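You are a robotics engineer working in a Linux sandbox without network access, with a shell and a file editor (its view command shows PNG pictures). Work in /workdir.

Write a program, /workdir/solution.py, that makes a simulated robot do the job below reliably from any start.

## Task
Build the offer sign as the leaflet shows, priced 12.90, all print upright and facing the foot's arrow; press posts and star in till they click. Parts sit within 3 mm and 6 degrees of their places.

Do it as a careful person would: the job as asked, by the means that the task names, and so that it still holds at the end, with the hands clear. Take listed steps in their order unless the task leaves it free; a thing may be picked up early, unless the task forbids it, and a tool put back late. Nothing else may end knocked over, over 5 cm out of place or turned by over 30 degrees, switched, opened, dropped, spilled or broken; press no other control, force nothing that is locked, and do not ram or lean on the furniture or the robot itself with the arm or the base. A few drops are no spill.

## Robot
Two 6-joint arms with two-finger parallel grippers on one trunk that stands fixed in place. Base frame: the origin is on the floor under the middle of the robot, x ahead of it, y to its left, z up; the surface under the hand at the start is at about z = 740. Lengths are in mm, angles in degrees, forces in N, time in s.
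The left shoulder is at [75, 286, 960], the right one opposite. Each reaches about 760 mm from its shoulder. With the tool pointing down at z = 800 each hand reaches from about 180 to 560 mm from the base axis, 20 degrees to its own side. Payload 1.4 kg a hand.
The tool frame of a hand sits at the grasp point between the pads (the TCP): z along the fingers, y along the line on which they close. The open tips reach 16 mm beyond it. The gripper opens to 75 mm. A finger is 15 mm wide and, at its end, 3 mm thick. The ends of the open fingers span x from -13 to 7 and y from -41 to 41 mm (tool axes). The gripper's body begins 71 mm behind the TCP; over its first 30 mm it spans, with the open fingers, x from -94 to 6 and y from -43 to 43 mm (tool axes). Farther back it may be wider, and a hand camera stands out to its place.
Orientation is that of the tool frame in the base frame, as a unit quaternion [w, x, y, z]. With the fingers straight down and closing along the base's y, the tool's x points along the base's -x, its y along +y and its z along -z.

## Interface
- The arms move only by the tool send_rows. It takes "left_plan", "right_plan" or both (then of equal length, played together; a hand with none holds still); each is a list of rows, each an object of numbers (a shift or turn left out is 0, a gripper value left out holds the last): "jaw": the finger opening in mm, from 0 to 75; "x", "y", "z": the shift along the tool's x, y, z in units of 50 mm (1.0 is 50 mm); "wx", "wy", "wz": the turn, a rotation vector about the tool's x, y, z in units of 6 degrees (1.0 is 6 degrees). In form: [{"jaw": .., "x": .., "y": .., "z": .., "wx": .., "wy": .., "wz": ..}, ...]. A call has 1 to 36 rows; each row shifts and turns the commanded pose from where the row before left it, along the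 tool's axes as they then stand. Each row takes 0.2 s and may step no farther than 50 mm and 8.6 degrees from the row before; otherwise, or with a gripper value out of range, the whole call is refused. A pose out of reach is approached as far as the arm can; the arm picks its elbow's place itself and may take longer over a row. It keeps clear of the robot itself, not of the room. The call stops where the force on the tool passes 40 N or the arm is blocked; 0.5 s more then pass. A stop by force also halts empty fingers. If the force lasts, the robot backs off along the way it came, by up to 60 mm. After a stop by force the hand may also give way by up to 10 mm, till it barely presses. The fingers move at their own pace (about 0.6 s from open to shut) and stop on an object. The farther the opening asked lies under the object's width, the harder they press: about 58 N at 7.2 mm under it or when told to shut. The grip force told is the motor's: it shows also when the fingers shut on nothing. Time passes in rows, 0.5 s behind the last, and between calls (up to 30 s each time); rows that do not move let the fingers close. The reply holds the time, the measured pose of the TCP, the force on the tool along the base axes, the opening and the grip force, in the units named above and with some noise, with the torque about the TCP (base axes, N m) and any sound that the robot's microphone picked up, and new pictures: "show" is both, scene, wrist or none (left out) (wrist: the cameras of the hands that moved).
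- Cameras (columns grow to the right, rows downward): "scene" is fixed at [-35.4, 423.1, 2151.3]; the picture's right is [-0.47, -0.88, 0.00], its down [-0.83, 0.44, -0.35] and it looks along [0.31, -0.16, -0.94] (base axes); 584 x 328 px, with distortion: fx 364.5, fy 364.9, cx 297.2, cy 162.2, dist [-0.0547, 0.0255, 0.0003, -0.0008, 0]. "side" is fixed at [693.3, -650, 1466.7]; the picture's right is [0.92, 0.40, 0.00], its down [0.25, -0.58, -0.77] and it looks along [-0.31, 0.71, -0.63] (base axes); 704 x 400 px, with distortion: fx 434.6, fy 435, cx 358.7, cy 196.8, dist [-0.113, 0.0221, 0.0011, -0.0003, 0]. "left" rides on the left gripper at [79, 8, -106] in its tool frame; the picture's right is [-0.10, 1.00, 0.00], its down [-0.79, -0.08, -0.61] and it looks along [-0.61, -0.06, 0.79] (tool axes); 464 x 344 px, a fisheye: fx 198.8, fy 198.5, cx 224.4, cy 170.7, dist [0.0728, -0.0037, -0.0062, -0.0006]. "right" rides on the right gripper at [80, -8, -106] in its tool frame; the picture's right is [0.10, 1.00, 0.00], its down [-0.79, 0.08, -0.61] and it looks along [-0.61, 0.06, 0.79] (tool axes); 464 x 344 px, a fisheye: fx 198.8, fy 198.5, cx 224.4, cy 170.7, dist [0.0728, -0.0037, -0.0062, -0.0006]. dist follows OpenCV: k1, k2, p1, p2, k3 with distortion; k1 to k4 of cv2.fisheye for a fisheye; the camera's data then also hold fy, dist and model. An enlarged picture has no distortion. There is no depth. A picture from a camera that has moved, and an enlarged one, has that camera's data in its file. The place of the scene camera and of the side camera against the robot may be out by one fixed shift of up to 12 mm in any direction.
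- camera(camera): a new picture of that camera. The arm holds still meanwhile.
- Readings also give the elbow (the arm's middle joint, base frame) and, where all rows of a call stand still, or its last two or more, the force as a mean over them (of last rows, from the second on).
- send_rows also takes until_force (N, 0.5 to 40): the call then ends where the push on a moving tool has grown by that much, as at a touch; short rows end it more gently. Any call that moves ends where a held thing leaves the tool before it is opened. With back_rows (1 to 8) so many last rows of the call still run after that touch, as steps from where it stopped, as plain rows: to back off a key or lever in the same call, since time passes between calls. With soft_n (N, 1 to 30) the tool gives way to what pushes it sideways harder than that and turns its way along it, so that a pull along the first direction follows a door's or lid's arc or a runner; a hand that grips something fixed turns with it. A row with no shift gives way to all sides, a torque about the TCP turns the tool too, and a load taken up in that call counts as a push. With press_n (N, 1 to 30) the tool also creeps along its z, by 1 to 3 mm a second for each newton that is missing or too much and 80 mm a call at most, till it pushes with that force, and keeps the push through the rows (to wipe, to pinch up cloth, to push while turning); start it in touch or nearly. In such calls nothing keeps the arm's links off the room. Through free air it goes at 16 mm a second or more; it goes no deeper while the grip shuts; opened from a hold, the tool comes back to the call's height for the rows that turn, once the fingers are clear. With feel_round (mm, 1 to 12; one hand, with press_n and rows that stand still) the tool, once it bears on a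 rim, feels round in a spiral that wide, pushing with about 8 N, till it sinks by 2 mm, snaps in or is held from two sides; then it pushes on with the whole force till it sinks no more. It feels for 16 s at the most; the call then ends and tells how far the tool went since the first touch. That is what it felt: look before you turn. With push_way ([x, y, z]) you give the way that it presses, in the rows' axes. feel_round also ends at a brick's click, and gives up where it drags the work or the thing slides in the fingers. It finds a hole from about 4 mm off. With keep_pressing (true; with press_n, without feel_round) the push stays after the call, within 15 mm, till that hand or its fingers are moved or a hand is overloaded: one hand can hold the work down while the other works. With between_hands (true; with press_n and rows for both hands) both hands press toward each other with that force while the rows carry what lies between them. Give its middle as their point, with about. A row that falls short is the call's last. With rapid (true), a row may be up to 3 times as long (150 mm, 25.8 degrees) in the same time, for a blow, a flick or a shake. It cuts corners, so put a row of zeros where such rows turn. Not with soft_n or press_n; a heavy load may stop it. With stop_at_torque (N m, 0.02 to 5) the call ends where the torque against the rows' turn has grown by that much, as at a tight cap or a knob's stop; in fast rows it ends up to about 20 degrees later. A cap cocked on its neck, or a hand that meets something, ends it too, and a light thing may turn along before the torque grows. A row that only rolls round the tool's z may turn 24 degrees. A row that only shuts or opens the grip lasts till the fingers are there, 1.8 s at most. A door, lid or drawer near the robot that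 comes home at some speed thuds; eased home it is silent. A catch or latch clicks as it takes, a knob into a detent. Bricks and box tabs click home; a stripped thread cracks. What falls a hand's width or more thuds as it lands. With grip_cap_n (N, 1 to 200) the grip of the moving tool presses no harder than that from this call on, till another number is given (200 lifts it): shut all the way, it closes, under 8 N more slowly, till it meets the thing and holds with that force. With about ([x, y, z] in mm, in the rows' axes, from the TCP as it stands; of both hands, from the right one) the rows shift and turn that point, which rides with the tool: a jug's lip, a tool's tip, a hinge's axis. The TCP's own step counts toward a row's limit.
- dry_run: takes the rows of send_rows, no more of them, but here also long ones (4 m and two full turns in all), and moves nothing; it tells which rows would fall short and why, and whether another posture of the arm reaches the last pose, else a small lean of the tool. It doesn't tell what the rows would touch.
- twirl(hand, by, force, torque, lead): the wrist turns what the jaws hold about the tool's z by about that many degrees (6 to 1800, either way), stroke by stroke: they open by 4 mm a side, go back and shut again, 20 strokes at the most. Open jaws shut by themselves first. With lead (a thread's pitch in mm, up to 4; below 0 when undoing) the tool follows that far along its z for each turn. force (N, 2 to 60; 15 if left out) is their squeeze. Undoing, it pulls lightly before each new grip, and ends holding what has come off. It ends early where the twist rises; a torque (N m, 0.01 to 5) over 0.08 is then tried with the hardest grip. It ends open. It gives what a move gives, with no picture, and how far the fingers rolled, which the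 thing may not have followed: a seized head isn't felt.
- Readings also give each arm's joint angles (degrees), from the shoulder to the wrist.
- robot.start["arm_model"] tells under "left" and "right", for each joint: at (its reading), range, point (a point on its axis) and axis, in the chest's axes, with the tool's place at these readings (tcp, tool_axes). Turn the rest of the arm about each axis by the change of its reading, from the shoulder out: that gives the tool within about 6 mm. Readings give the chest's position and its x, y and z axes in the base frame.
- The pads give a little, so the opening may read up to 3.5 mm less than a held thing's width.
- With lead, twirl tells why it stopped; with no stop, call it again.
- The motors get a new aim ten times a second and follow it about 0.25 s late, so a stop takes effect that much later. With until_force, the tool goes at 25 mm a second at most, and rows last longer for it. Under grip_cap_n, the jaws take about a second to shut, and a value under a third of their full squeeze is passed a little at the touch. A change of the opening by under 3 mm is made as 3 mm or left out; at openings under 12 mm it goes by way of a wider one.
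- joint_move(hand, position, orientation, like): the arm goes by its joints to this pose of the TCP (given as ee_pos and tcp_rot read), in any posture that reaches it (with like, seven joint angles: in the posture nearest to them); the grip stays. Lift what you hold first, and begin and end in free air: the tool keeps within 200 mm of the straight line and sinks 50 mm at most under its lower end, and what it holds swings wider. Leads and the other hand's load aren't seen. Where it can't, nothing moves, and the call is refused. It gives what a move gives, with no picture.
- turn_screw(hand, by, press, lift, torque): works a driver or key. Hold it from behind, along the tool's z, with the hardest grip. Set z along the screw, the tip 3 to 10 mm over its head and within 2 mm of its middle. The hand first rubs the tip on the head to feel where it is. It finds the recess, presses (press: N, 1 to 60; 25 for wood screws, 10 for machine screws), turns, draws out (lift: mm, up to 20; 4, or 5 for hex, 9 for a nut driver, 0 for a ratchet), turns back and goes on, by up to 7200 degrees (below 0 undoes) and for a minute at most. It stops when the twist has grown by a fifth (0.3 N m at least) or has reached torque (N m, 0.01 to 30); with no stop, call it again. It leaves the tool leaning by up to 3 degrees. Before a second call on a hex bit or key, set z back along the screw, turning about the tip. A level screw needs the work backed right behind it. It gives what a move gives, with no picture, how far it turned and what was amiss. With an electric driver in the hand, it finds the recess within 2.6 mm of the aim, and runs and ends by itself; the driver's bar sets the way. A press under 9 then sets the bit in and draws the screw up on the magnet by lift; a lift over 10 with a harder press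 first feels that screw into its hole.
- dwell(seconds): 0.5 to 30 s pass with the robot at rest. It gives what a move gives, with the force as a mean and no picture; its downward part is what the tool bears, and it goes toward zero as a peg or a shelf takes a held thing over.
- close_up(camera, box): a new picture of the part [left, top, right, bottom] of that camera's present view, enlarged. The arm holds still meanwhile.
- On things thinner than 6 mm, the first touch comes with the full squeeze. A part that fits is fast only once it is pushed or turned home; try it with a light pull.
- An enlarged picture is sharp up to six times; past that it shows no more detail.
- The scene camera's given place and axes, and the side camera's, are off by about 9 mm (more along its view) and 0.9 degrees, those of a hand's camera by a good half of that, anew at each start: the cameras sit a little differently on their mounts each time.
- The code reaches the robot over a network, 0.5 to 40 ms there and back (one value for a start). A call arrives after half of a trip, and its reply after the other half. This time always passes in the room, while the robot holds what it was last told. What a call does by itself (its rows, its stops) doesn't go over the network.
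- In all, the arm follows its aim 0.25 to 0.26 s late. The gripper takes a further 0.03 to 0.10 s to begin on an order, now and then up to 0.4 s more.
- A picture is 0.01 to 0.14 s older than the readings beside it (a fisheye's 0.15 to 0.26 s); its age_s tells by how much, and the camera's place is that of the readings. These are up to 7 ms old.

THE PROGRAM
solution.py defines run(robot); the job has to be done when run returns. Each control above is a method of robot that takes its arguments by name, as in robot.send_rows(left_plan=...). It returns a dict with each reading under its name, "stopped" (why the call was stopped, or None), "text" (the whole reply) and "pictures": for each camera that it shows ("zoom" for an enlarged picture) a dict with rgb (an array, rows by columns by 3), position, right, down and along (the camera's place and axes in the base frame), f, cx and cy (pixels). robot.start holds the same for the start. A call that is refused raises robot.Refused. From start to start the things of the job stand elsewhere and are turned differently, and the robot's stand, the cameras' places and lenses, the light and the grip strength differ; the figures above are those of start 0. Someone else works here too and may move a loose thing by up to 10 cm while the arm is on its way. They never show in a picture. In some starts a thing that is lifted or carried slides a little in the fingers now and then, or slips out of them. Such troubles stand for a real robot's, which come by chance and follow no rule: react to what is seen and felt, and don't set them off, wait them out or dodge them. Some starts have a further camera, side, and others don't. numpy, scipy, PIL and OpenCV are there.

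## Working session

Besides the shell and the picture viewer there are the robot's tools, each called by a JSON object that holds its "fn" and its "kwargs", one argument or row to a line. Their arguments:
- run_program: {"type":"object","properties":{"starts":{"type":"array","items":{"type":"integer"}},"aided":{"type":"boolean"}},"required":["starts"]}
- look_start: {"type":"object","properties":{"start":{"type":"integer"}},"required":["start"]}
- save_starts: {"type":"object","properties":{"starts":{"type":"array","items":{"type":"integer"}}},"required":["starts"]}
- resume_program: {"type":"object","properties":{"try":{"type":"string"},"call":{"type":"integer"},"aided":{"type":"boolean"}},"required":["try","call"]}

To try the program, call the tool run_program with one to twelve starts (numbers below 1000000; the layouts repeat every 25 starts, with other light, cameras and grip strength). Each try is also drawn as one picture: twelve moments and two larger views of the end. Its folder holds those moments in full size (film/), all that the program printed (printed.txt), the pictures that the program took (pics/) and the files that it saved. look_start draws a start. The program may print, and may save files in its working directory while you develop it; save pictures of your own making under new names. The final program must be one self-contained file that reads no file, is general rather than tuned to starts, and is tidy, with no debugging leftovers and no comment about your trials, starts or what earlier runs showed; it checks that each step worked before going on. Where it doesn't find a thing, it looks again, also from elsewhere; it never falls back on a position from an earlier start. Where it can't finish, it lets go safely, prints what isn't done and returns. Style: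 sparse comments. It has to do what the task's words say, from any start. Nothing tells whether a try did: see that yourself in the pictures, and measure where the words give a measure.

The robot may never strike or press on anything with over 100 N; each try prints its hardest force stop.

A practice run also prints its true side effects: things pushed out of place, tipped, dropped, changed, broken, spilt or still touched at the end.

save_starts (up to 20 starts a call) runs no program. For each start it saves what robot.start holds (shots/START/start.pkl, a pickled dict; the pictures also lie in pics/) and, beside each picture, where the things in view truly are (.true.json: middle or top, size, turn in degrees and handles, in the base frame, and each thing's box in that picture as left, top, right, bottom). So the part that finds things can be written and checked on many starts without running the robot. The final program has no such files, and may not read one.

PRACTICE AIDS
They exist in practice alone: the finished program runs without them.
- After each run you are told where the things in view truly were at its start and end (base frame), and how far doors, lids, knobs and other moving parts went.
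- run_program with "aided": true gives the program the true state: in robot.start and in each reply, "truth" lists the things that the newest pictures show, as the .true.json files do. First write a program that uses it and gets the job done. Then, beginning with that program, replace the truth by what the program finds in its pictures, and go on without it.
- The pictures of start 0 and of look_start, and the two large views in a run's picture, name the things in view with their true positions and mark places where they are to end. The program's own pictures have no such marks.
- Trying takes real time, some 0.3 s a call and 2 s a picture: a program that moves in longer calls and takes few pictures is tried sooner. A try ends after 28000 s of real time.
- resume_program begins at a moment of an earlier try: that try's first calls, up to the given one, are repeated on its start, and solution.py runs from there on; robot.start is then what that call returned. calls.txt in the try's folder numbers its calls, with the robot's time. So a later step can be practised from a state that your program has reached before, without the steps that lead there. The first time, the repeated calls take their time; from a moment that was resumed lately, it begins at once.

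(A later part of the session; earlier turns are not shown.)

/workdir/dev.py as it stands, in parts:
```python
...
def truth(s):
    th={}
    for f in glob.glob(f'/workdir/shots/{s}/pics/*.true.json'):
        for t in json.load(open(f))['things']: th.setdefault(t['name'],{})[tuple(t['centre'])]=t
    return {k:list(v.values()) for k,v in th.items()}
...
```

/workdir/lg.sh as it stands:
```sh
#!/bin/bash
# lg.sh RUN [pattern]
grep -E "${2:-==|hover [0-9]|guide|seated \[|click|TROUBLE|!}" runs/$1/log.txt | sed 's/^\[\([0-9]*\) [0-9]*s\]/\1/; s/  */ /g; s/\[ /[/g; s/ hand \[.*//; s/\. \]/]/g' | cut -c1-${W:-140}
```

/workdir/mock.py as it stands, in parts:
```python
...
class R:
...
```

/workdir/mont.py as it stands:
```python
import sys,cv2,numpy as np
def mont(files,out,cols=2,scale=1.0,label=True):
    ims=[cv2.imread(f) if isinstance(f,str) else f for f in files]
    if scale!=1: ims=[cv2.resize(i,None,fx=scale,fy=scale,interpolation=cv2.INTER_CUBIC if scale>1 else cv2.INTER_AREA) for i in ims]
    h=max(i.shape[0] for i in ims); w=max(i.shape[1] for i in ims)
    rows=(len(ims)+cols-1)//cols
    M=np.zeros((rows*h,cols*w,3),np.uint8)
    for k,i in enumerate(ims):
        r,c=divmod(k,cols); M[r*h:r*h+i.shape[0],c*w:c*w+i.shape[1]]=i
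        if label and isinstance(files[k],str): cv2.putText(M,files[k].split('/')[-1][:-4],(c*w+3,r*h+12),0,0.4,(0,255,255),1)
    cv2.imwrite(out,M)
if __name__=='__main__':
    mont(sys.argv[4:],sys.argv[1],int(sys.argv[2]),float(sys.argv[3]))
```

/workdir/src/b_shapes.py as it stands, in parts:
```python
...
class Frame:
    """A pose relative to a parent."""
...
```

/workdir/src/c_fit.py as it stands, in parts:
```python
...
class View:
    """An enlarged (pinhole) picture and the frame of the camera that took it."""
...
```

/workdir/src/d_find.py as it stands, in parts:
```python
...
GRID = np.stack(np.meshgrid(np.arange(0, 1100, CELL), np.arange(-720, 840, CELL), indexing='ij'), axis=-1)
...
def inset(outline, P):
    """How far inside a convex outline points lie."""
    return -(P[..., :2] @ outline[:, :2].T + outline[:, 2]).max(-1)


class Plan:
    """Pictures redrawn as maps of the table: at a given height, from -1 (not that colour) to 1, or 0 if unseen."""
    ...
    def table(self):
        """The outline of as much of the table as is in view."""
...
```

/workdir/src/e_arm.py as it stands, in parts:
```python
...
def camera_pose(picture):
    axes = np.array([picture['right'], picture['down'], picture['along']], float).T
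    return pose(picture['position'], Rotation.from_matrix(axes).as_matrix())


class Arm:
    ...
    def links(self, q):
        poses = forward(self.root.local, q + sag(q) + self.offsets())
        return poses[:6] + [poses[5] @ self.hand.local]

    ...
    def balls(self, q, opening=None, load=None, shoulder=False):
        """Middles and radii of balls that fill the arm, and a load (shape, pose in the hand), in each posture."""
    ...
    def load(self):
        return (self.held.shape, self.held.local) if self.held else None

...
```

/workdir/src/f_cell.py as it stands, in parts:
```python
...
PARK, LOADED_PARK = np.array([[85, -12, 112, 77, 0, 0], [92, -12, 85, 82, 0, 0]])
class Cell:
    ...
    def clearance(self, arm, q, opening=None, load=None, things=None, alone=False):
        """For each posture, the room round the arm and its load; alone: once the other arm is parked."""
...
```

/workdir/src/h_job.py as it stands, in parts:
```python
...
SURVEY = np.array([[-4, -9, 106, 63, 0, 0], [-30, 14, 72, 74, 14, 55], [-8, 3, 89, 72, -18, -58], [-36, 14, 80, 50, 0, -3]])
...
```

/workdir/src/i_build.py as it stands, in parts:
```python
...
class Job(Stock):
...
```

View /workdir/runs/035_start12/film.png

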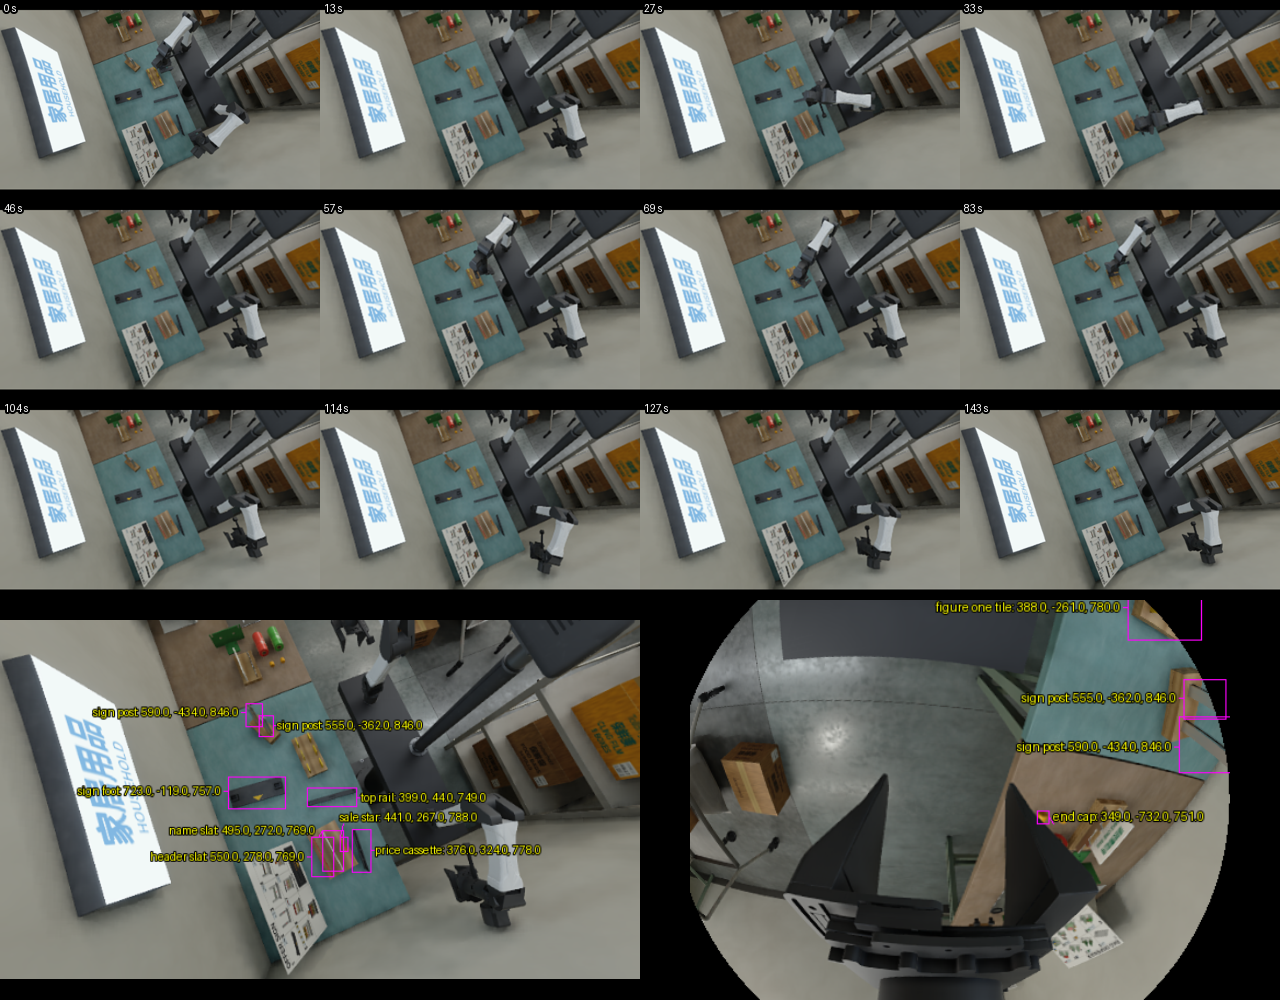

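```bash
cd /workdir; ls runs/035_start12/film; sed -n 44,56p runs/035_start12/calls.txt | cut -c1-200; python3 - <<'E'
import pickle
s=pickle.load(open('shots/12/start.pkl','rb'))
print({k:v for k,v in s.items() if k not in('pictures','arm_model','text','truth')})
print({k:(v['position'],v['along']) for k,v in s['pictures'].items()})
E
```

```text
00_0s.png
01_13s.png
02_27s.png
03_33s.png
04_46s.png
05_57s.png
06_69s.png
07_83s.png
08_104s.png
09_114s.png
10_127s.png
11_143s.png
44 93.5 s close_up
45 93.6 s close_up
46 103.9 s joint_move
47 105.6 s send_rows
48 106.3 s joint_move
49 114.3 s send_rows
50 115.0 s joint_move
51 115.9 s send_rows
52 116.7 s joint_move
53 117.8 s send_rows
54 118.7 s send_rows
55 119.9 s send_rows
56 120.8 s send_rows
{'stopped': None, 'time_s': 0.0, 'left_ee_pos': [286.7, 427.7, 976.6], 'left_tcp_rot': [0.0, -0.001, 1.0, 0.005], 'left_ft_force': [-0.5, 0.0, -0.2], 'left_torque': [0.01, -0.01, -0.02], 'left_gripper_width': 75.0, 'left_grasp_force': 0.1, 'left_joint angles': [-24.9, 5.7, 0.0, 99.4, 74.6, 90.6, -24.8], 'left_elbow': [102.0, 319.0, 1222.9], 'right_ee_pos': [289.9, -163.8, 979.0], 'right_tcp_rot': [0.002, -0.003, 1.0, 0.004], 'right_ft_force': [-0.2, -0.2, -0.9], 'right_torque': [0.04, 0.0, 0.0], 'right_gripper_width': 75.0, 'right_grasp_force': 0.1, 'right_joint angles': [26.3, 7.0, 0.0, 97.4, 75.3, 89.7, 25.9], 'right_elbow': [107.0, -277.0, 1221.8], 'chest position': [-0.0, 0.0, 960.0], 'chest axes': [[1.0, 0.0, 0.0], [0.0, 1.0, 0.0], [0.0, 0.0, 1.0]]}
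{'scene': (array([ 505.9,  179.9, 1879.8]), array([-0.0522, -0.1252, -0.9908])), 'right': (array([ 210.2, -173.2, 1085.4]), array([ 0.6115,  0.0683, -0.7882])), 'left': (array([ 206.2,  434.1, 1082.3]), array([ 0.6095, -0.0504, -0.7913])), 'side': (array([-312.1, -776.7, 2202.6]), array([ 0.5014,  0.4336, -0.7488]))}
```

```bash
cd /workdir; python3 mont.py v/m.png 2 1.3 runs/035_start12/film/04_46s.png runs/035_start12/film/08_104s.png runs/035_start12/film/09_114s.png runs/035_start12/film/11_143s.png; ls runs/035_start12/pics | head -30; ls shots/12/pics
```

```text
000_left.json
000_left.png
000_right.json
000_right.png
000_scene.json
000_scene.png
000_side.json
000_side.png
007_zoom.json
007_zoom.png
008_zoom.json
008_zoom.png
009_zoom.json
009_zoom.png
010_zoom.json
010_zoom.png
014_zoom.json
014_zoom.png
017_zoom.json
017_zoom.png
022_zoom.json
022_zoom.png
025_zoom.json
025_zoom.png
030_zoom.json
030_zoom.png
034_zoom.json
034_zoom.png
037_zoom.json
037_zoom.png
000_left.json
000_left.png
000_left.true.json
000_right.json
000_right.png
000_right.true.json
000_scene.json
000_scene.png
000_scene.true.json
000_side.json
000_side.png
000_side.true.json
```

View /workdir/v/m.png

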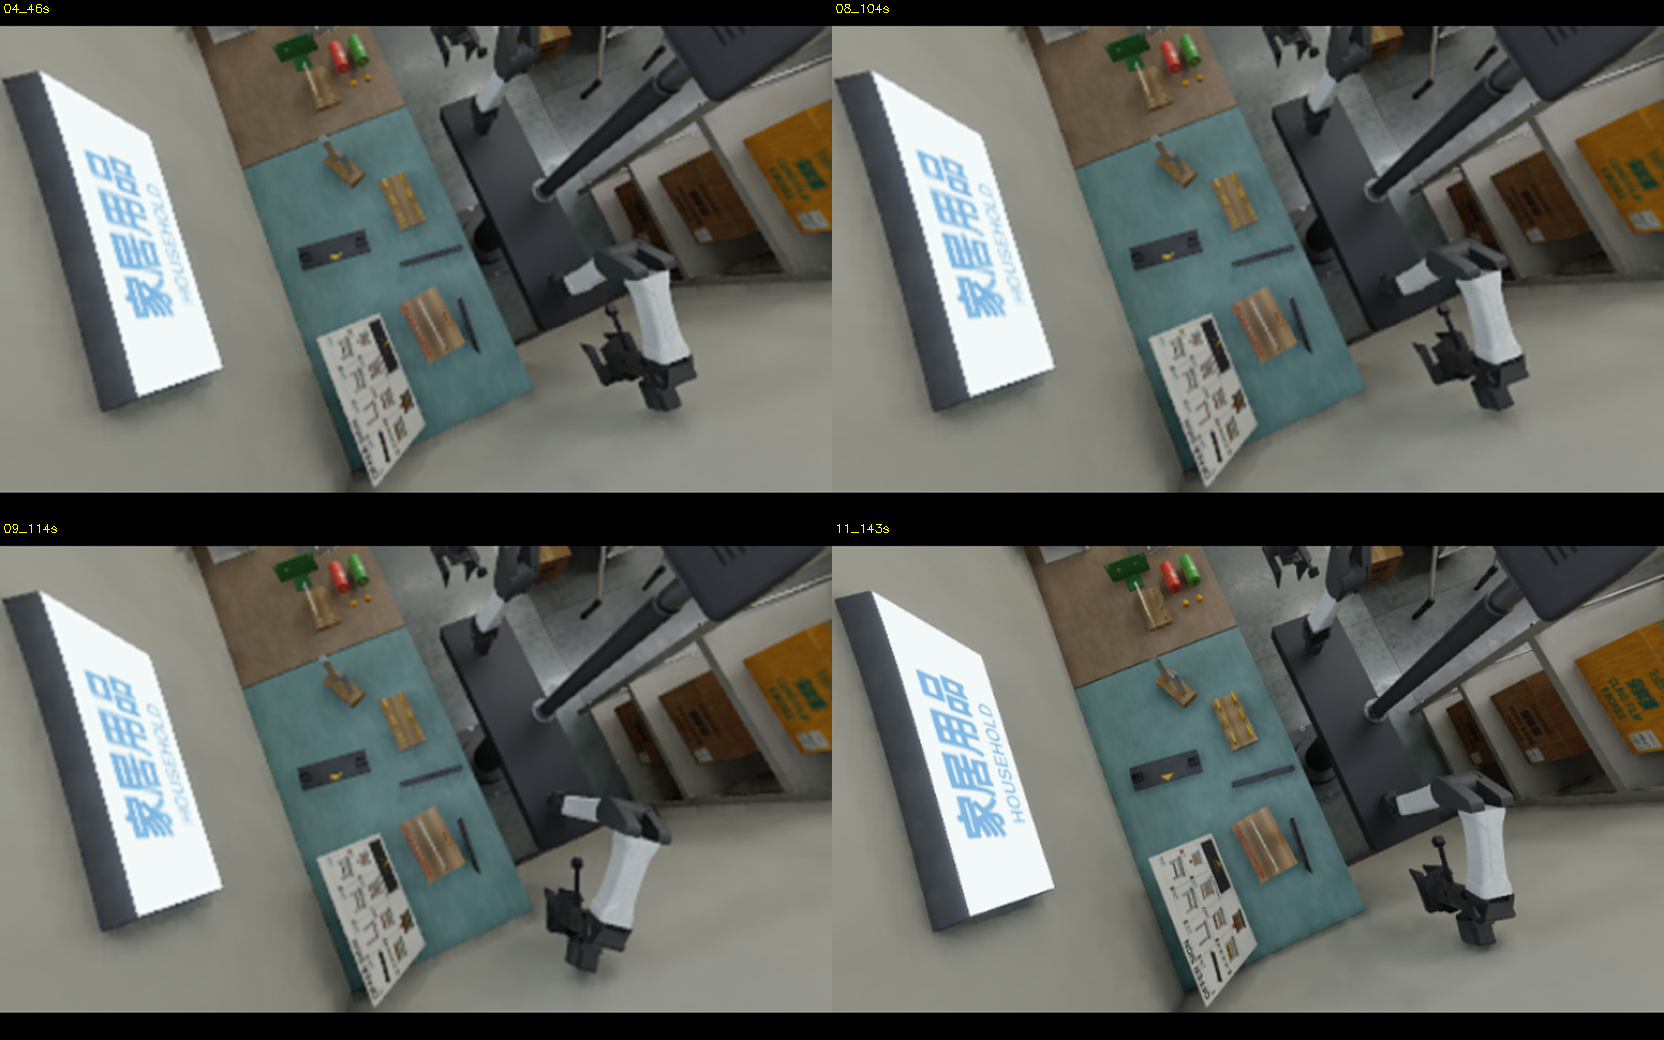

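```bash
cd /workdir; cat src/d_find.py | sed -n 1,102p; cat t2.py dev.py mock.py ck.py | head -120
```

```text
# ---------------------------------------------------------------- finding things on the table

CELL = 4.0
GRID = np.stack(np.meshgrid(np.arange(0, 1100, CELL), np.arange(-720, 840, CELL), indexing='ij'), axis=-1)
RIM = 65


def inset(outline, P):
    """How far inside a convex outline points lie."""
    return -(P[..., :2] @ outline[:, :2].T + outline[:, 2]).max(-1)


class Plan:
    """Pictures redrawn as maps of the table: at a given height, from -1 (not that colour) to 1, or 0 if unseen."""

    def __init__(self, views, hands):
        self.views, self.layers, self.clear = views, {}, []
        for view in views:
            uv = np.stack(np.meshgrid(*[np.arange(0, n, 4) for n in view.size]), axis=-1)
            free = np.isinf(cast(view.camera.pose[:3, 3], view.rays(uv.reshape(-1, 2)), hands)[0])
            free = cv2.erode(free.reshape(uv.shape[:2]).astype(np.float32), np.ones((5, 5)))
            self.clear.append(cv2.resize(free, tuple(view.size.tolist())))

    def layer(self, colour, height):
        if (colour, height) not in self.layers:
            total, seen = 0, 0
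            for view, clear in zip(self.views, self.clear):
                uv, depth = view.project(np.dstack([GRID, np.full(GRID.shape[:2], TABLE + height)]))
                uv = np.clip(uv, -9, 999)
                weight = (view.inside(uv) & (depth > 20)) * sample(clear, uv)
                total, seen = total + weight * (2 * sample(view.mask(colour), uv) - 1), seen + weight
            self.layers[colour, height] = cv2.GaussianBlur((total / np.maximum(seen, 1)).astype(np.float32), (0, 0), 0.7)
        return self.layers[colour, height]

    def table(self):
        """The outline of as much of the table as is in view."""
        teal = cv2.erode((self.layer('table', 0) > 0.5).astype(np.uint8), np.ones((3, 3)))
        count, labels, stats, _ = cv2.connectedComponentsWithStats(teal)
        areas = stats[1:, cv2.CC_STAT_AREA]
        if count < 2 or areas.max() < 400:
            raise Trouble('the table is not in view')
        hull = ConvexHull(GRID[np.isin(labels, 1 + np.flatnonzero(areas > 0.2 * areas.max()))]).equations
        return hull - [0, 0, CELL]

    def candidates(self, family, others, within=None):
        """The best poses, clear of other things, for a thing and the parts that stand in it; with their scores."""
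        spots = [(colour, apply(inv(family[0].pose) @ f.pose, p)) for f in family for colour, p in f.shape.spots]
        colours = [colour for colour, _ in spots]
        weights = np.array([colours.count(c) ** -0.5 for c in colours])
        layers = [self.layer(c, round(p[2] / 10) * 10) * np.float32(w) for (c, p), w in zip(spots, weights / weights.sum())]
        places, yaws = GRID[RIM // 2:-RIM // 2, RIM // 2:-RIM // 2], np.arange(0, 360, 4)
        rows, columns = places.shape[:2]
        layers, scores = [np.pad(layer, RIM) for layer in layers], np.zeros((len(yaws), rows, columns), np.float32)
        for score, yaw in zip(scores, yaws):
            offsets = np.rint(apply(turn(z=yaw), [p for _, p in spots])[:, :2] / CELL).astype(int) + RIM + RIM // 2
            for layer, (i, j) in zip(layers, offsets):
                score += layer[i:i + rows, j:j + columns]
        scores[:, inset(self.table(), places) < 5] = -1
        for other in others:
            scores[:, np.all(np.abs(apply(inv(other.pose), np.dstack([places, np.full((rows, columns), TABLE)]))
                                    - other.shape.boxes[0][0])[..., :2] < other.shape.boxes[0][1][:2] + 6, axis=2)] = -1
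        if within:
            scores[:, np.linalg.norm(places - family[0].pose[:2, 3], axis=2) > within] = -1
        found = []
        for _ in range(4):
            k, i, j = np.unravel_index(scores.argmax(), scores.shape)
            found.append((float(scores[k, i, j]), flat(*places[i, j], yaws[k])))
            scores[np.abs(wrap(yaws - yaws[k])) < 40, max(i - 15, 0):i + 15, max(j - 15, 0):j + 15] = -1
        return found

    def find(self, family, others, within=None):
        """The candidate that colours and fitted edges bear out best, or None."""
        thing, before, best = family[0], family[0].local, (0.9, None)
        found = self.candidates(family, others, within)
        for score, thing.local in found:
            if score > max(found[0][0] - 0.4, 0.25):
                belief = Belief()
                belief.loosen(thing, (5, 5, 0, 0, 0, 2.5))
                rating = score + Fit(belief, [(view, family) for view in self.views], family, 150).support(*family)
                if rating > best[0]:
                    best = rating, thing.local
        thing.local = before
        return best[1]


# how dark a tile is, on a grid of 4 mm from its top left
FIGURES = {'0': '0045300 0674740 1820480 2810391 3810391 2810391 1830581 0575841 0145311',
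           '1': '0026300 0589500 0419500 0008500 0007500 0007500 0007500 1558752 1344442',
           '2': '0145400 0763770 1410380 0000770 0016820 0177100 1771000 3986662 2444442',
           '5': '0455550 0974440 0940000 0856620 1653571 0000273 1310272 1664661 0144310',
           '7': '0554451 0444581 0000560 0003810 0008500 0039200 0068000 1186000 1143100',
           '9': '0156400 1874850 3910490 3810381 1643561 0143361 0210460 1554630 0244200'}


def read_figure(view, face):
    """The figure printed on a tile at this pose, or None."""
    x, z = np.meshgrid(np.arange(-15.5, 16), np.arange(57.5, 18, -1))
    dark = -sample(view.tone[..., 0], view.project(apply(face, np.dstack([x, 0 * x - 2.5, z])))[0])
    patches = [dark[i:i + 36, j:j + 28].reshape(9, 4, 7, 4).mean((1, 3)).ravel() for i in range(5) for j in range(5)]
    glyphs = [[int(c) for c in glyph.replace(' ', '')] for glyph in FIGURES.values()]
    match = np.corrcoef(glyphs, patches)[:len(glyphs), len(glyphs):].max(1)
    return list(FIGURES)[match.argmax()] if match.max() > 0.88 and np.ptp(dark) > 15 else None
from mock import *
for s in map(int,sys.argv[1:]):
    t0=time.time(); j=mock(s); t1=time.time(); things=j.without(j.foot,j.rail); O=Outlook(j,[j.rail]); H=handles(j,j.foot,[]); path=O.better_path(H,things); t2=time.time()
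    out=[]; F=j.foot.pose if path is None else path[-1]
    while path is not None:
        a,g,n=best_stroke(j,path,H,things); out.append((a.side[0],int(n))); path=path[n-2:] if n<len(path) else None
    L=O.total(O.exact,F[None],np.zeros(1))
    W=[st.best(j,F,*O.offers(st)) for st in j.steps]
    print(s,planar(j.foot.pose).round(),'->',planar(F).round(),'L%.0f'%L[0],out,'t %.0f %.0f'%(t1-t0,t2-t1),' | '.join(show(j,st,w) for st,w in zip(j.steps,W) if not w or w.merit<16 or st.sideways),flush=True)
import pickle,json,glob,sys,time,os
for f in sorted(glob.glob('/workdir/src/[a-z]_*.py')): exec(compile(open(f).read(),f,'exec'))
from mont import mont
np.set_printoptions(precision=2,suppress=True,linewidth=170)
def campose(p):
    R=np.array([p['right'],p['down'],p['along']],float).T; u,_,v=np.linalg.svd(R); return pose(p['position'],u@v)
def overlay(view,targets,scene,scale=2,gap=5):
    e=Edges(view,targets,scene,[],gap)
    im=cv2.resize(view.rgb[:,:,::-1],None,fx=scale,fy=scale,interpolation=cv2.INTER_CUBIC)
    for u in e.uv: cv2.circle(im,tuple(np.rint(((u+.5)*scale-.5)*8).astype(int).tolist()),6,(255,0,255),-1,cv2.LINE_AA,3)
    return im
def truth(s):
    th={}
    for f in glob.glob(f'/workdir/shots/{s}/pics/*.true.json'):
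        for t in json.load(open(f))['things']: th.setdefault(t['name'],{})[tuple(t['centre'])]=t
    return {k:list(v.values()) for k,v in th.items()}
from scipy.spatial.transform import Rotation as Rot
def rpose(r,h):
    q=r[h+'_tcp_rot']; return pose(r[h+'_ee_pos'],Rot.from_quat([q[1],q[2],q[3],q[0]]).as_matrix())
def true_scene(s):
    T=truth(s)
    if 'post block' not in T:
        a,b=T['sign post'][:2]; T['post block']=[dict(centre=(np.array(a['centre'])+b['centre'])/2,yaw=a['yaw'])]
    g=lambda n:flat(*T[n][0]['centre'][:2],T[n][0]['yaw']); c=spread(.4,.4,.05,.02,.02,.4)
    foot=Frame('foot',g('sign foot'),FOOT,cov=c); rail=Frame('rail',g('top rail'),RAIL,cov=c); cas=Frame('cas',g('price cassette'),CASSETTE,cov=c)
    pb=Frame('pb',g('post block'),POST_BLOCK,cov=c); tb=Frame('tb',g('tile block'),TILE_BLOCK,cov=c); sb=Frame('sb',g('name slat'),SLAT_BLOCK,cov=c)
    kids=[Frame('post',shift(x,0,8),POST,pb) for x in(-40,40)]+[Frame('tile',shift(x,y,8),TILE,tb) for x in(-70,0,70) for y in(-32,32)]
    kids+=[Frame('name',shift(0,0,8),NAME,sb),Frame('header',shift(0,55,8),HEADER,sb),Frame('star',shift(0,-55,8),STAR,sb)]
    return [foot,rail,cas,pb,tb,sb],kids
def log(*a): print(*a)
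def trace(*a): pass
def put(arm,q):
    G=forward(arm.base,q)[-1]; x,y,z,w=Rot.from_matrix(G[:3,:3]).as_quat(); s=arm.side
    arm.lost=True; arm.read({s+'_ee_pos':G[:3,3],s+'_tcp_rot':[w,x,y,z],s+'_gripper_width':arm.opening,s+'_ft_force':[0,0,0]})
from lay import *
class R:
    class Refused(Exception): pass
LEAF={1:(700,345,-82),3:(745,335,-82),5:(668,362,-97),7:(708,368,-85),8:(658,311,-83),10:(675,355,-88),11:(700,385,-87),12:(655,372,-88)}
def mock(s,steps=None):
    r=R(); r.start=pickle.load(open(f'shots/{s}/start.pkl','rb')); j=Job(r); T=TT(s)
    j.foot.local=T['sign foot']; j.rail.local=T['top rail']; j.cassette.local=T['price cassette']; j.leaflet.local=flat(*LEAF.get(s,(700,370,-88)))
    for b in j.blocks: b.local=T[b.name]
    j.things=[j.leaflet,j.foot,j.rail,j.cassette,*j.blocks,j.name,j.header,j.star,*j.tiles,*j.posts]
    fx=min(outline(*j.things)[:,0].min()-15,240); j.table=np.array([[-1,0,fx],[1,0,-955],[0,1,-650],[0,-1,-520.]])
    j.list_steps(dict(zip('951027',j.tiles))); return j
def show(j,st,w):
    if not w: return st.part.name[:6]+' NONE'
    p=apply(w.grip,PAD); pit=np.degrees(np.arcsin(-w.grip[2,0])); yaw=np.degrees(np.arctan2(-w.grip[0,1],w.grip[1,1]))
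    return f"{st.part.name[:4]} {w.arm.side[0]} m{w.merit:.0f} x{p[0]:.0f} z{p[2]:.0f} y{yaw:.0f} p{pit:.0f} r{norm(delta(w.take,w.grip)[3:]):.0f} s{w.short:.0f}"
if __name__=='__main__':
  for s in map(int,sys.argv[1:]):
    t=time.time(); j=mock(s); t1=time.time()
    things=j.without(j.foot,j.rail); P=foot_places(j,j.foot,j.steps,things,j.table,[j.foot]); t2=time.time()
    print(s,planar(j.foot.pose).round(),'->',P[:3].tolist(),'t %.1f %.1f'%(t1-t,t2-t1))
    F=flat(*P[0]); print('   ',' | '.join(show(j,st,st.best(j,F,{a:st.takes(j,a,[j.foot]) for a in j.arms},things)) for st in j.steps))
    path=slide_path(j,j.foot,P[0],things,j.table); out=[]
    while path is not None:
        a,g,n=best_stroke(j,path,things); out.append((a.side,n)); path=path[n-2:] if n<len(path) else None
    print('   ',out,'%.1f'%(time.time()-t2))
from dev import *
import io,base64,zlib,types
def load(path):
    G={k:v for k,v in globals().items()}; G.update(robot=None,F0=FINGERS[0],F1=FINGERS[1])
    class U(pickle.Unpickler):
        def persistent_load(s,k): return np.zeros([int(v) for v in k.split()[1:]]+[3],np.uint8) if k.startswith('rgb ') else G[k]
    return U(io.BytesIO(zlib.decompress(base64.b64decode(open(glob.glob(path)[-1]).read())))).load()
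```

```bash
cd /workdir; python3 mont.py v/m.png 4 0.68 $(for i in 0 1 2 3 4 5 6 7 8 9 10 11; do echo shots/$i/pics/000_scene.png; done)
```

```text
(no output)
```

View /workdir/v/m.png

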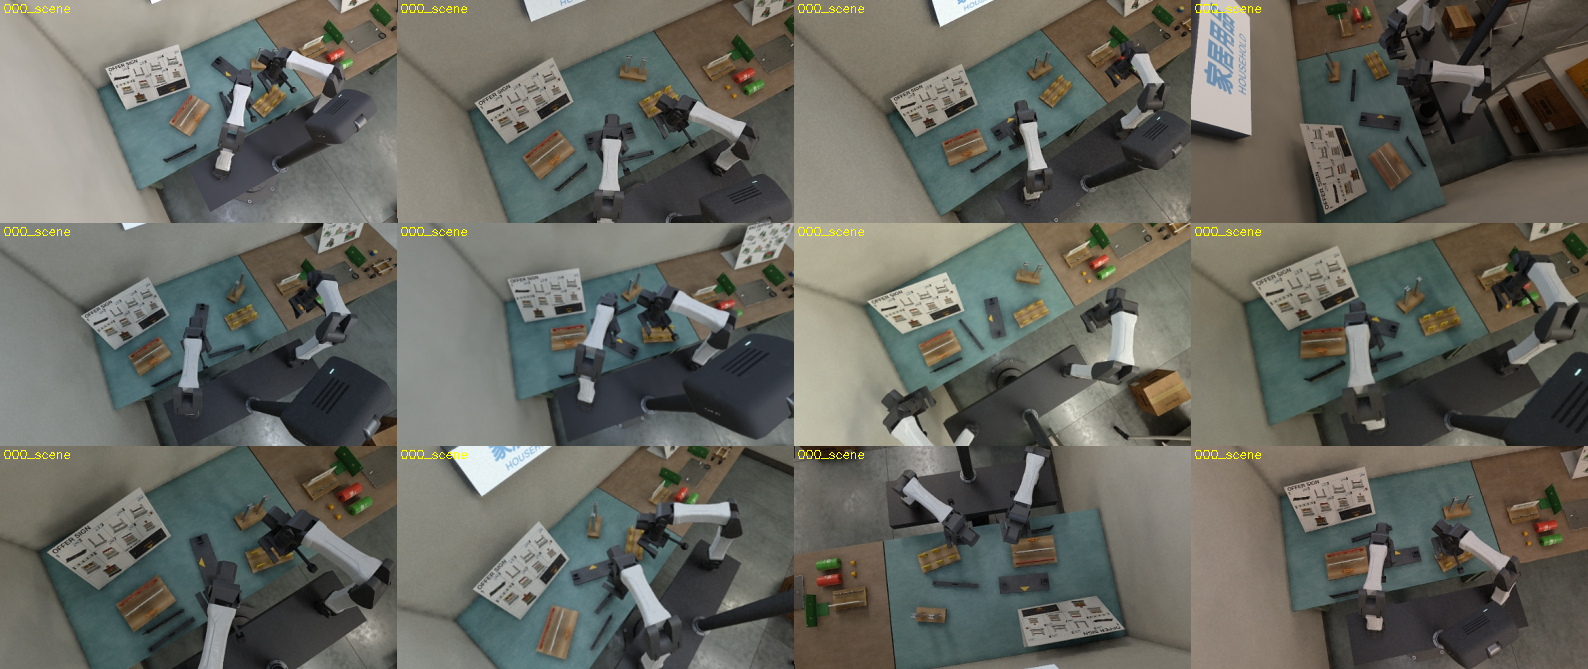

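```bash
cd /workdir; cat > t10.py <<'E'
from dev import *
for s in range(13):
    st=pickle.load(open(f'shots/{s}/start.pkl','rb')); p=st['pictures']['scene']
    k=p['dist']; K=np.array([[p['f'],0,p['cx']],[0,p.get('fy',p['f']),p['cy']],[0,0,1]])
    q=dict(p,rgb=cv2.undistort(p['rgb'],K,np.array(k,float)))
    cam=Frame('scene',camera_pose(p)); v=View(q,cam)
    P=Plan([v],[]); h=P.table(); ins=inset(h,GRID)>0; X=GRID[ins]
    T=truth(s)
    print(s,'x',X[:,0].min(),X[:,0].max(),'y',X[:,1].min(),X[:,1].max(),[t['centre'] for t in T.get('end cap',[])][:1],st['left_ee_pos'],st['chest position'])
E
python3 t10.py; cat src/a_geom.py | sed -n 1,115p
```

```text
0 x 180.0 860.0 y -468.0 692.0 [] [261.9, 72.9, 1001.0] [0.3, 0.1, 960.1]
1 x 252.0 936.0 y -484.0 676.0 [] [310.9, 118.3, 979.3] [0.0, 0.2, 960.1]
2 x 220.0 900.0 y -444.0 720.0 [[349.0, -632.0, 751.0]] [282.3, 181.0, 1026.9] [0.1, -0.1, 959.9]
3 x 308.0 1008.0 y -512.0 696.0 [] [290.6, 164.3, 1023.9] [0.0, 0.0, 960.0]
4 x 232.0 920.0 y -464.0 716.0 [[349.0, -632.0, 751.0]] [293.8, 159.9, 978.4] [-0.0, 0.0, 959.9]
5 x 184.0 892.0 y -504.0 696.0 [] [319.4, 100.0, 979.7] [0.2, -0.0, 960.1]
6 x 352.0 1060.0 y -608.0 596.0 [] [297.7, 406.1, 977.2] [-0.1, 0.1, 959.8]
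7 x 228.0 932.0 y -392.0 788.0 [[349.0, -582.0, 751.0]] [327.0, 219.8, 979.1] [0.2, -0.1, 960.1]
8 x 240.0 940.0 y -500.0 696.0 [] [265.4, 62.0, 1009.6] [-0.0, 0.1, 960.1]
9 x 240.0 928.0 y -412.0 740.0 [] [312.9, 115.3, 979.3] [0.0, -0.0, 959.9]
10 x 212.0 896.0 y -496.0 684.0 [] [286.4, 172.9, 999.1] [-0.2, 0.0, 960.1]
11 x 232.0 932.0 y -492.0 692.0 [] [337.6, 204.9, 979.1] [-0.2, 0.0, 960.2]
12 x 268.0 964.0 y -552.0 628.0 [] [286.7, 427.7, 976.6] [-0.0, 0.0, 960.0]
"""Builds the offer sign with two soft arms, guided by edge models fitted to the hand cameras' pictures."""
import functools
import itertools
import re
from typing import NamedTuple

import cv2
import numpy as np
from scipy.ndimage import maximum_filter1d
from scipy.sparse.csgraph import dijkstra
from scipy.spatial import ConvexHull, KDTree
from scipy.spatial.distance import cdist
from scipy.spatial.transform import Rotation


class Trouble(Exception):
    """A step did not work out."""


# ---------------------------------------------------------------- poses (mm, degrees)

DEG = np.pi / 180
EX, EY, EZ = np.eye(3)
TABLE = 740.0


def rot(v):
    return cv2.Rodrigues(np.asarray(v, float) * DEG)[0]


def rotvec(R):
    v = np.array([R[2, 1] - R[1, 2], R[0, 2] - R[2, 0], R[1, 0] - R[0, 1]]) / 2
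    s, c = np.linalg.norm(v), (np.trace(R) - 1) / 2
    if s < 1e-6 and c < 0:
        return cv2.Rodrigues(np.ascontiguousarray(R))[0].ravel() / DEG
    return v * np.arctan2(s, c) / max(s, 1e-12) / DEG


def pose(p=(0, 0, 0), R=None):
    M = np.eye(4)
    M[:3, 3] = p
    if R is not None:
        M[:3, :3] = R
    return M


def shift(x=0.0, y=0.0, z=0.0):
    return pose((x, y, z))


def turn(x=0.0, y=0.0, z=0.0, about=(0, 0, 0)):
    R = rot((x, y, z))
    return pose(about - R @ np.asarray(about, float), R)


def inv(M):
    return pose(-M[:3, :3].T @ M[:3, 3], M[:3, :3].T)


def many(make, *values):
    return np.array([make(*v) for v in itertools.product(*values)])


def spread(poses, P):
    """The points in each of the poses."""
    return P[:, :3] @ np.swapaxes(poses[..., :3, :3], -1, -2) + poses[..., None, :3, 3]


def apply(M, P):
    return np.asarray(P, float) @ M[:3, :3].T + M[:3, 3]


def nudge(d):
    return pose(d[:3], rot(d[3:]))


def delta(A, B):
    """B as seen from A: shift and rotation vector."""
    D = inv(A) @ B
    return np.r_[D[:3, 3], rotvec(D[:3, :3])]


def blend(A, B, t):
    return A @ nudge(delta(A, B) * t)


def flat(x, y, yaw, z=TABLE):
    return pose((x, y, z), rot((0, 0, yaw)))


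def yaw_of(M):
    return np.arctan2(M[1, 0], M[0, 0]) / DEG


def tilt_of(M):
    return np.arccos(np.clip(M[2, 2], -1, 1)) / DEG


def wrap(a):
    return (a + 180) % 360 - 180


def norm(v):
    return float(np.linalg.norm(v))


def cross(a, b):
    return a[..., [1, 2, 0]] * b[..., [2, 0, 1]] - a[..., [2, 0, 1]] * b[..., [1, 2, 0]]


def tool(p, yaw=0.0, pitch=0.0, roll=0.0):
    """Fingers down, the camera toward -x turned by yaw; pitch leans them away from the camera's side."""
    return pose(p, rot((0, 0, yaw)) @ rot((0, -pitch, 0)) @ rot((roll, 0, 0)) @ np.diag([-1.0, 1, -1]))
```

```bash
cd /workdir; cat > t11.py <<'E'
from mock import *
r=R(); r.start=pickle.load(open(f'shots/12/start.pkl','rb')); j=Job(r); a=j.left; print(a.base[:3,3])
def ext(q):
    P,rr=a.balls(np.array(q,float),75); P=P[0]
    print(q,'x %.0f %.0f y %.0f %.0f z %.0f %.0f'%tuple(v for k in range(3) for v in ((P[:,k]-rr).min(),(P[:,k]+rr).max())),'tcp',a.links(np.array(q,float))[-1][:3,3].round(),'clear',j.clearance(a,np.array(q,float),75,things=[],alone=True))
for q in [PARK,LOADED_PARK,*SURVEY,[85,-25,122,80,0,0],[85,-25,115,85,0,0],[85,-30,125,80,0,0],[85,-35,115,80,0,0],[75,-30,125,80,0,0],[92,-30,100,82,0,0],[92,-35,105,82,0,0],[92,-40,110,82,0,0]]: ext(list(q))
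E
python3 t11.py; W=200 ./lg.sh 035_start9 '==|foot goal|rail to|stroke|drag|in hand|guesses|seated \[|press|TROUBLE|!|stock \[| at \[' | grep -v "hover [0-9]" | head -70
```

```text
[ 60. 300. 960.]
[np.int64(85), np.int64(-12), np.int64(112), np.int64(77), np.int64(0), np.int64(0)] x 10 149 y 221 607 z 977 1301 tcp [ 76. 484. 993.] clear [31.39]
[np.int64(92), np.int64(-12), np.int64(85), np.int64(82), np.int64(0), np.int64(0)] x -17 119 y 221 606 z 1043 1390 tcp [  52.  542. 1111.] clear [60.]
[np.int64(-4), np.int64(-9), np.int64(106), np.int64(63), np.int64(0), np.int64(0)] x -6 401 y 211 348 z 993 1305 tcp [ 328.  281. 1010.] clear [60.]
[np.int64(-30), np.int64(14), np.int64(72), np.int64(74), np.int64(14), np.int64(55)] x 61 447 y 34 318 z 1032 1334 tcp [ 389.  104. 1054.] clear [60.]
[np.int64(-8), np.int64(3), np.int64(89), np.int64(72), np.int64(-18), np.int64(-58)] x 43 466 y 152 360 z 1015 1317 tcp [ 384.  270. 1034.] clear [60.]
[np.int64(-36), np.int64(14), np.int64(80), np.int64(50), np.int64(0), np.int64(-3)] x 58 484 y -32 314 z 1020 1301 tcp [ 412.   42. 1036.] clear [60.]
[85, -25, 122, 80, 0, 0] x 5 144 y 164 549 z 971 1283 tcp [ 71. 427. 987.] clear [2.36]
[85, -25, 115, 85, 0, 0] x 5 144 y 164 546 z 1000 1302 tcp [  71.  429. 1016.] clear [12.62]
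[85, -30, 125, 80, 0, 0] x 4 143 y 143 530 z 968 1273 tcp [ 70. 414. 984.] clear [-5.2]
[85, -35, 115, 80, 0, 0] x 4 143 y 124 511 z 1021 1320 tcp [  72.  438. 1037.] clear [19.61]
[75, -30, 125, 80, 0, 0] x -13 173 y 147 524 z 968 1273 tcp [ 89. 410. 984.] clear [-5.2]
[92, -30, 100, 82, 0, 0] x -14 121 y 143 529 z 1028 1371 tcp [  54.  469. 1096.] clear [46.57]
[92, -35, 105, 82, 0, 0] x -13 122 y 123 509 z 1022 1359 tcp [  55.  450. 1084.] clear [36.66]
[92, -40, 110, 82, 0, 0] x -13 123 y 105 491 z 1015 1345 tcp [  55.  432. 1070.] clear [26.72]
45 foot goal [382.5 67.5 80]
45 rail to [360. 360. -60.] left 18.678944116139963
58 guesses [32.9 29.5]
58 in
61 guesses [28.2 23.7]
61 in
68 top rail at [357.5 362.9 -59.7] [540.0, 65.0, 757.0]
68 stroke right 21 21 foot w1.09
86 drag [377.9 70.4 79.2] [382.5 67.5 80] tilt 2.2 z 740.6 [-1. -2.2 0.3]
92 foot at [381. 68.6 78.8] [389.0, 66.0, 757.0]
92 foot goal None
92 == post right m22 x0 z95 yaw90 p58 r0 s0 [1. -1.]
105 guesses [34. 25.1 25. 26. 26.9 21.5]
105 in
111 guesses [74.8 63. 58.5 60.1 50.8 54]
111 in
126 press 8 [0. 3.1 1.7 2.3 -5.2 0] 0
127 press 13 [0. 5.1 2.8 3.8 -8.4 -0.1] 0
128 ! send_rows None ['heard: snap']
128 press 17 [0. 6.7 3.7 5.2 -11. -0.1] 1
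134 seated [-0. 0. -0. -0.1 -0.1 -0]
134 == post right m22 x0 z95 yaw90 p70 r0 s0 [1. 1.]
137 TROUBLE the right arm found no free way
148 == post right m22 x0 z95 yaw90 p70 r0 s0 [1. 1.]
162 guesses [33. 16.4 16.9 24.8 21.5 24]
162 in
169 guesses [118.1 113.7 72.8 73.8 56.6 46.4]
169 in
179 press 8 [0. 2. 1.4 3.8 -5.4 0] 1
180 press 13 [0. 3.3 2.3 6.3 -8.6 -0] 1
181 ! send_rows None ["right hand out of reach, approached as far as the arm can: row 2 (row 2: the arm would meet the robot's body; short by 7.0 mm and 2.0 degrees)"]
181 press 17 [0. 4.3 3. 8.5 -11.1 -0] 1
183 ! send_rows None ["right hand out of reach, approached as far as the arm can: row 3 (row 3: the arm would meet the robot's body; short by 24.0 mm and 6.0 degrees)"]
183 TROUBLE the right arm was stopped: out of reach
187 ! send_rows None ["right hand out of reach, approached as far as the arm can: row 3 (row 3: the arm would meet the robot's body; short by 16.0 mm and 4.0 degrees)"]
187 TROUBLE the right arm was stopped: out of reach
210 == post left m24 x0 z145 yaw90 p15 r0 s0 [1. 1.]
222 press 8 [0. 2.5 1.5 0.7 -0.1 0] 1
223 press 13 [0. 4.1 2.5 1.3 -0.2 0.1] 1
224 ! send_rows None ['heard: snap']
224 press 17 [0. 5.4 3.3 1.7 -0.2 0.1] 2
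230 seated [-0. 0. -0. -0.1 -0.1 0]
230 == name slat left m15 x-40 z32 yaw-0 p10 r0 s30 [1. 0.]
234 ! send_rows None ['heard: pop']
237 TROUBLE the name slat is not where it was
248 == name slat left m14 x-40 z32 yaw-0 p10 r0 s30 [1. 0.]
262 guesses [14.3 12]
262 in
269 guesses [50. 45.7]
269 in
284 guesses [138.6 17.8 19.6 21.4 18.9 152.5 163.8]
284 seated [0. -0.2 1.5 -0.1 0.5 0.1]
284 == price cassette left m18 x-30 z14 yaw-0 p10 r0 s9 [1. 0.]
300 guesses [51.3 47. 24.5 3.4 3.6 -2.6]
300 in
308 guesses [85.2 80.8 -4.6 -4.1 -24.6]
308 in
340 guesses [89.5 82.8 -3.2 -15.3]
340 in
354 guesses [84.8 80.4 -4.1 -16.4]
354 in
365 guesses [84.9 81.1 -2.7 -15.7]
365 in
382 guesses [130.4 28.4 116.9]
382 seated [-1.8 -1.2 -1.1 1.3 0.6 0.2]
382 == tile right m23 x0 z58 yaw-0 p0 r0 s0 [-1. 1.]
398 guesses [48.3 41. 32.2]
398 in
404 guesses [43.3 8.1]
404 in
```

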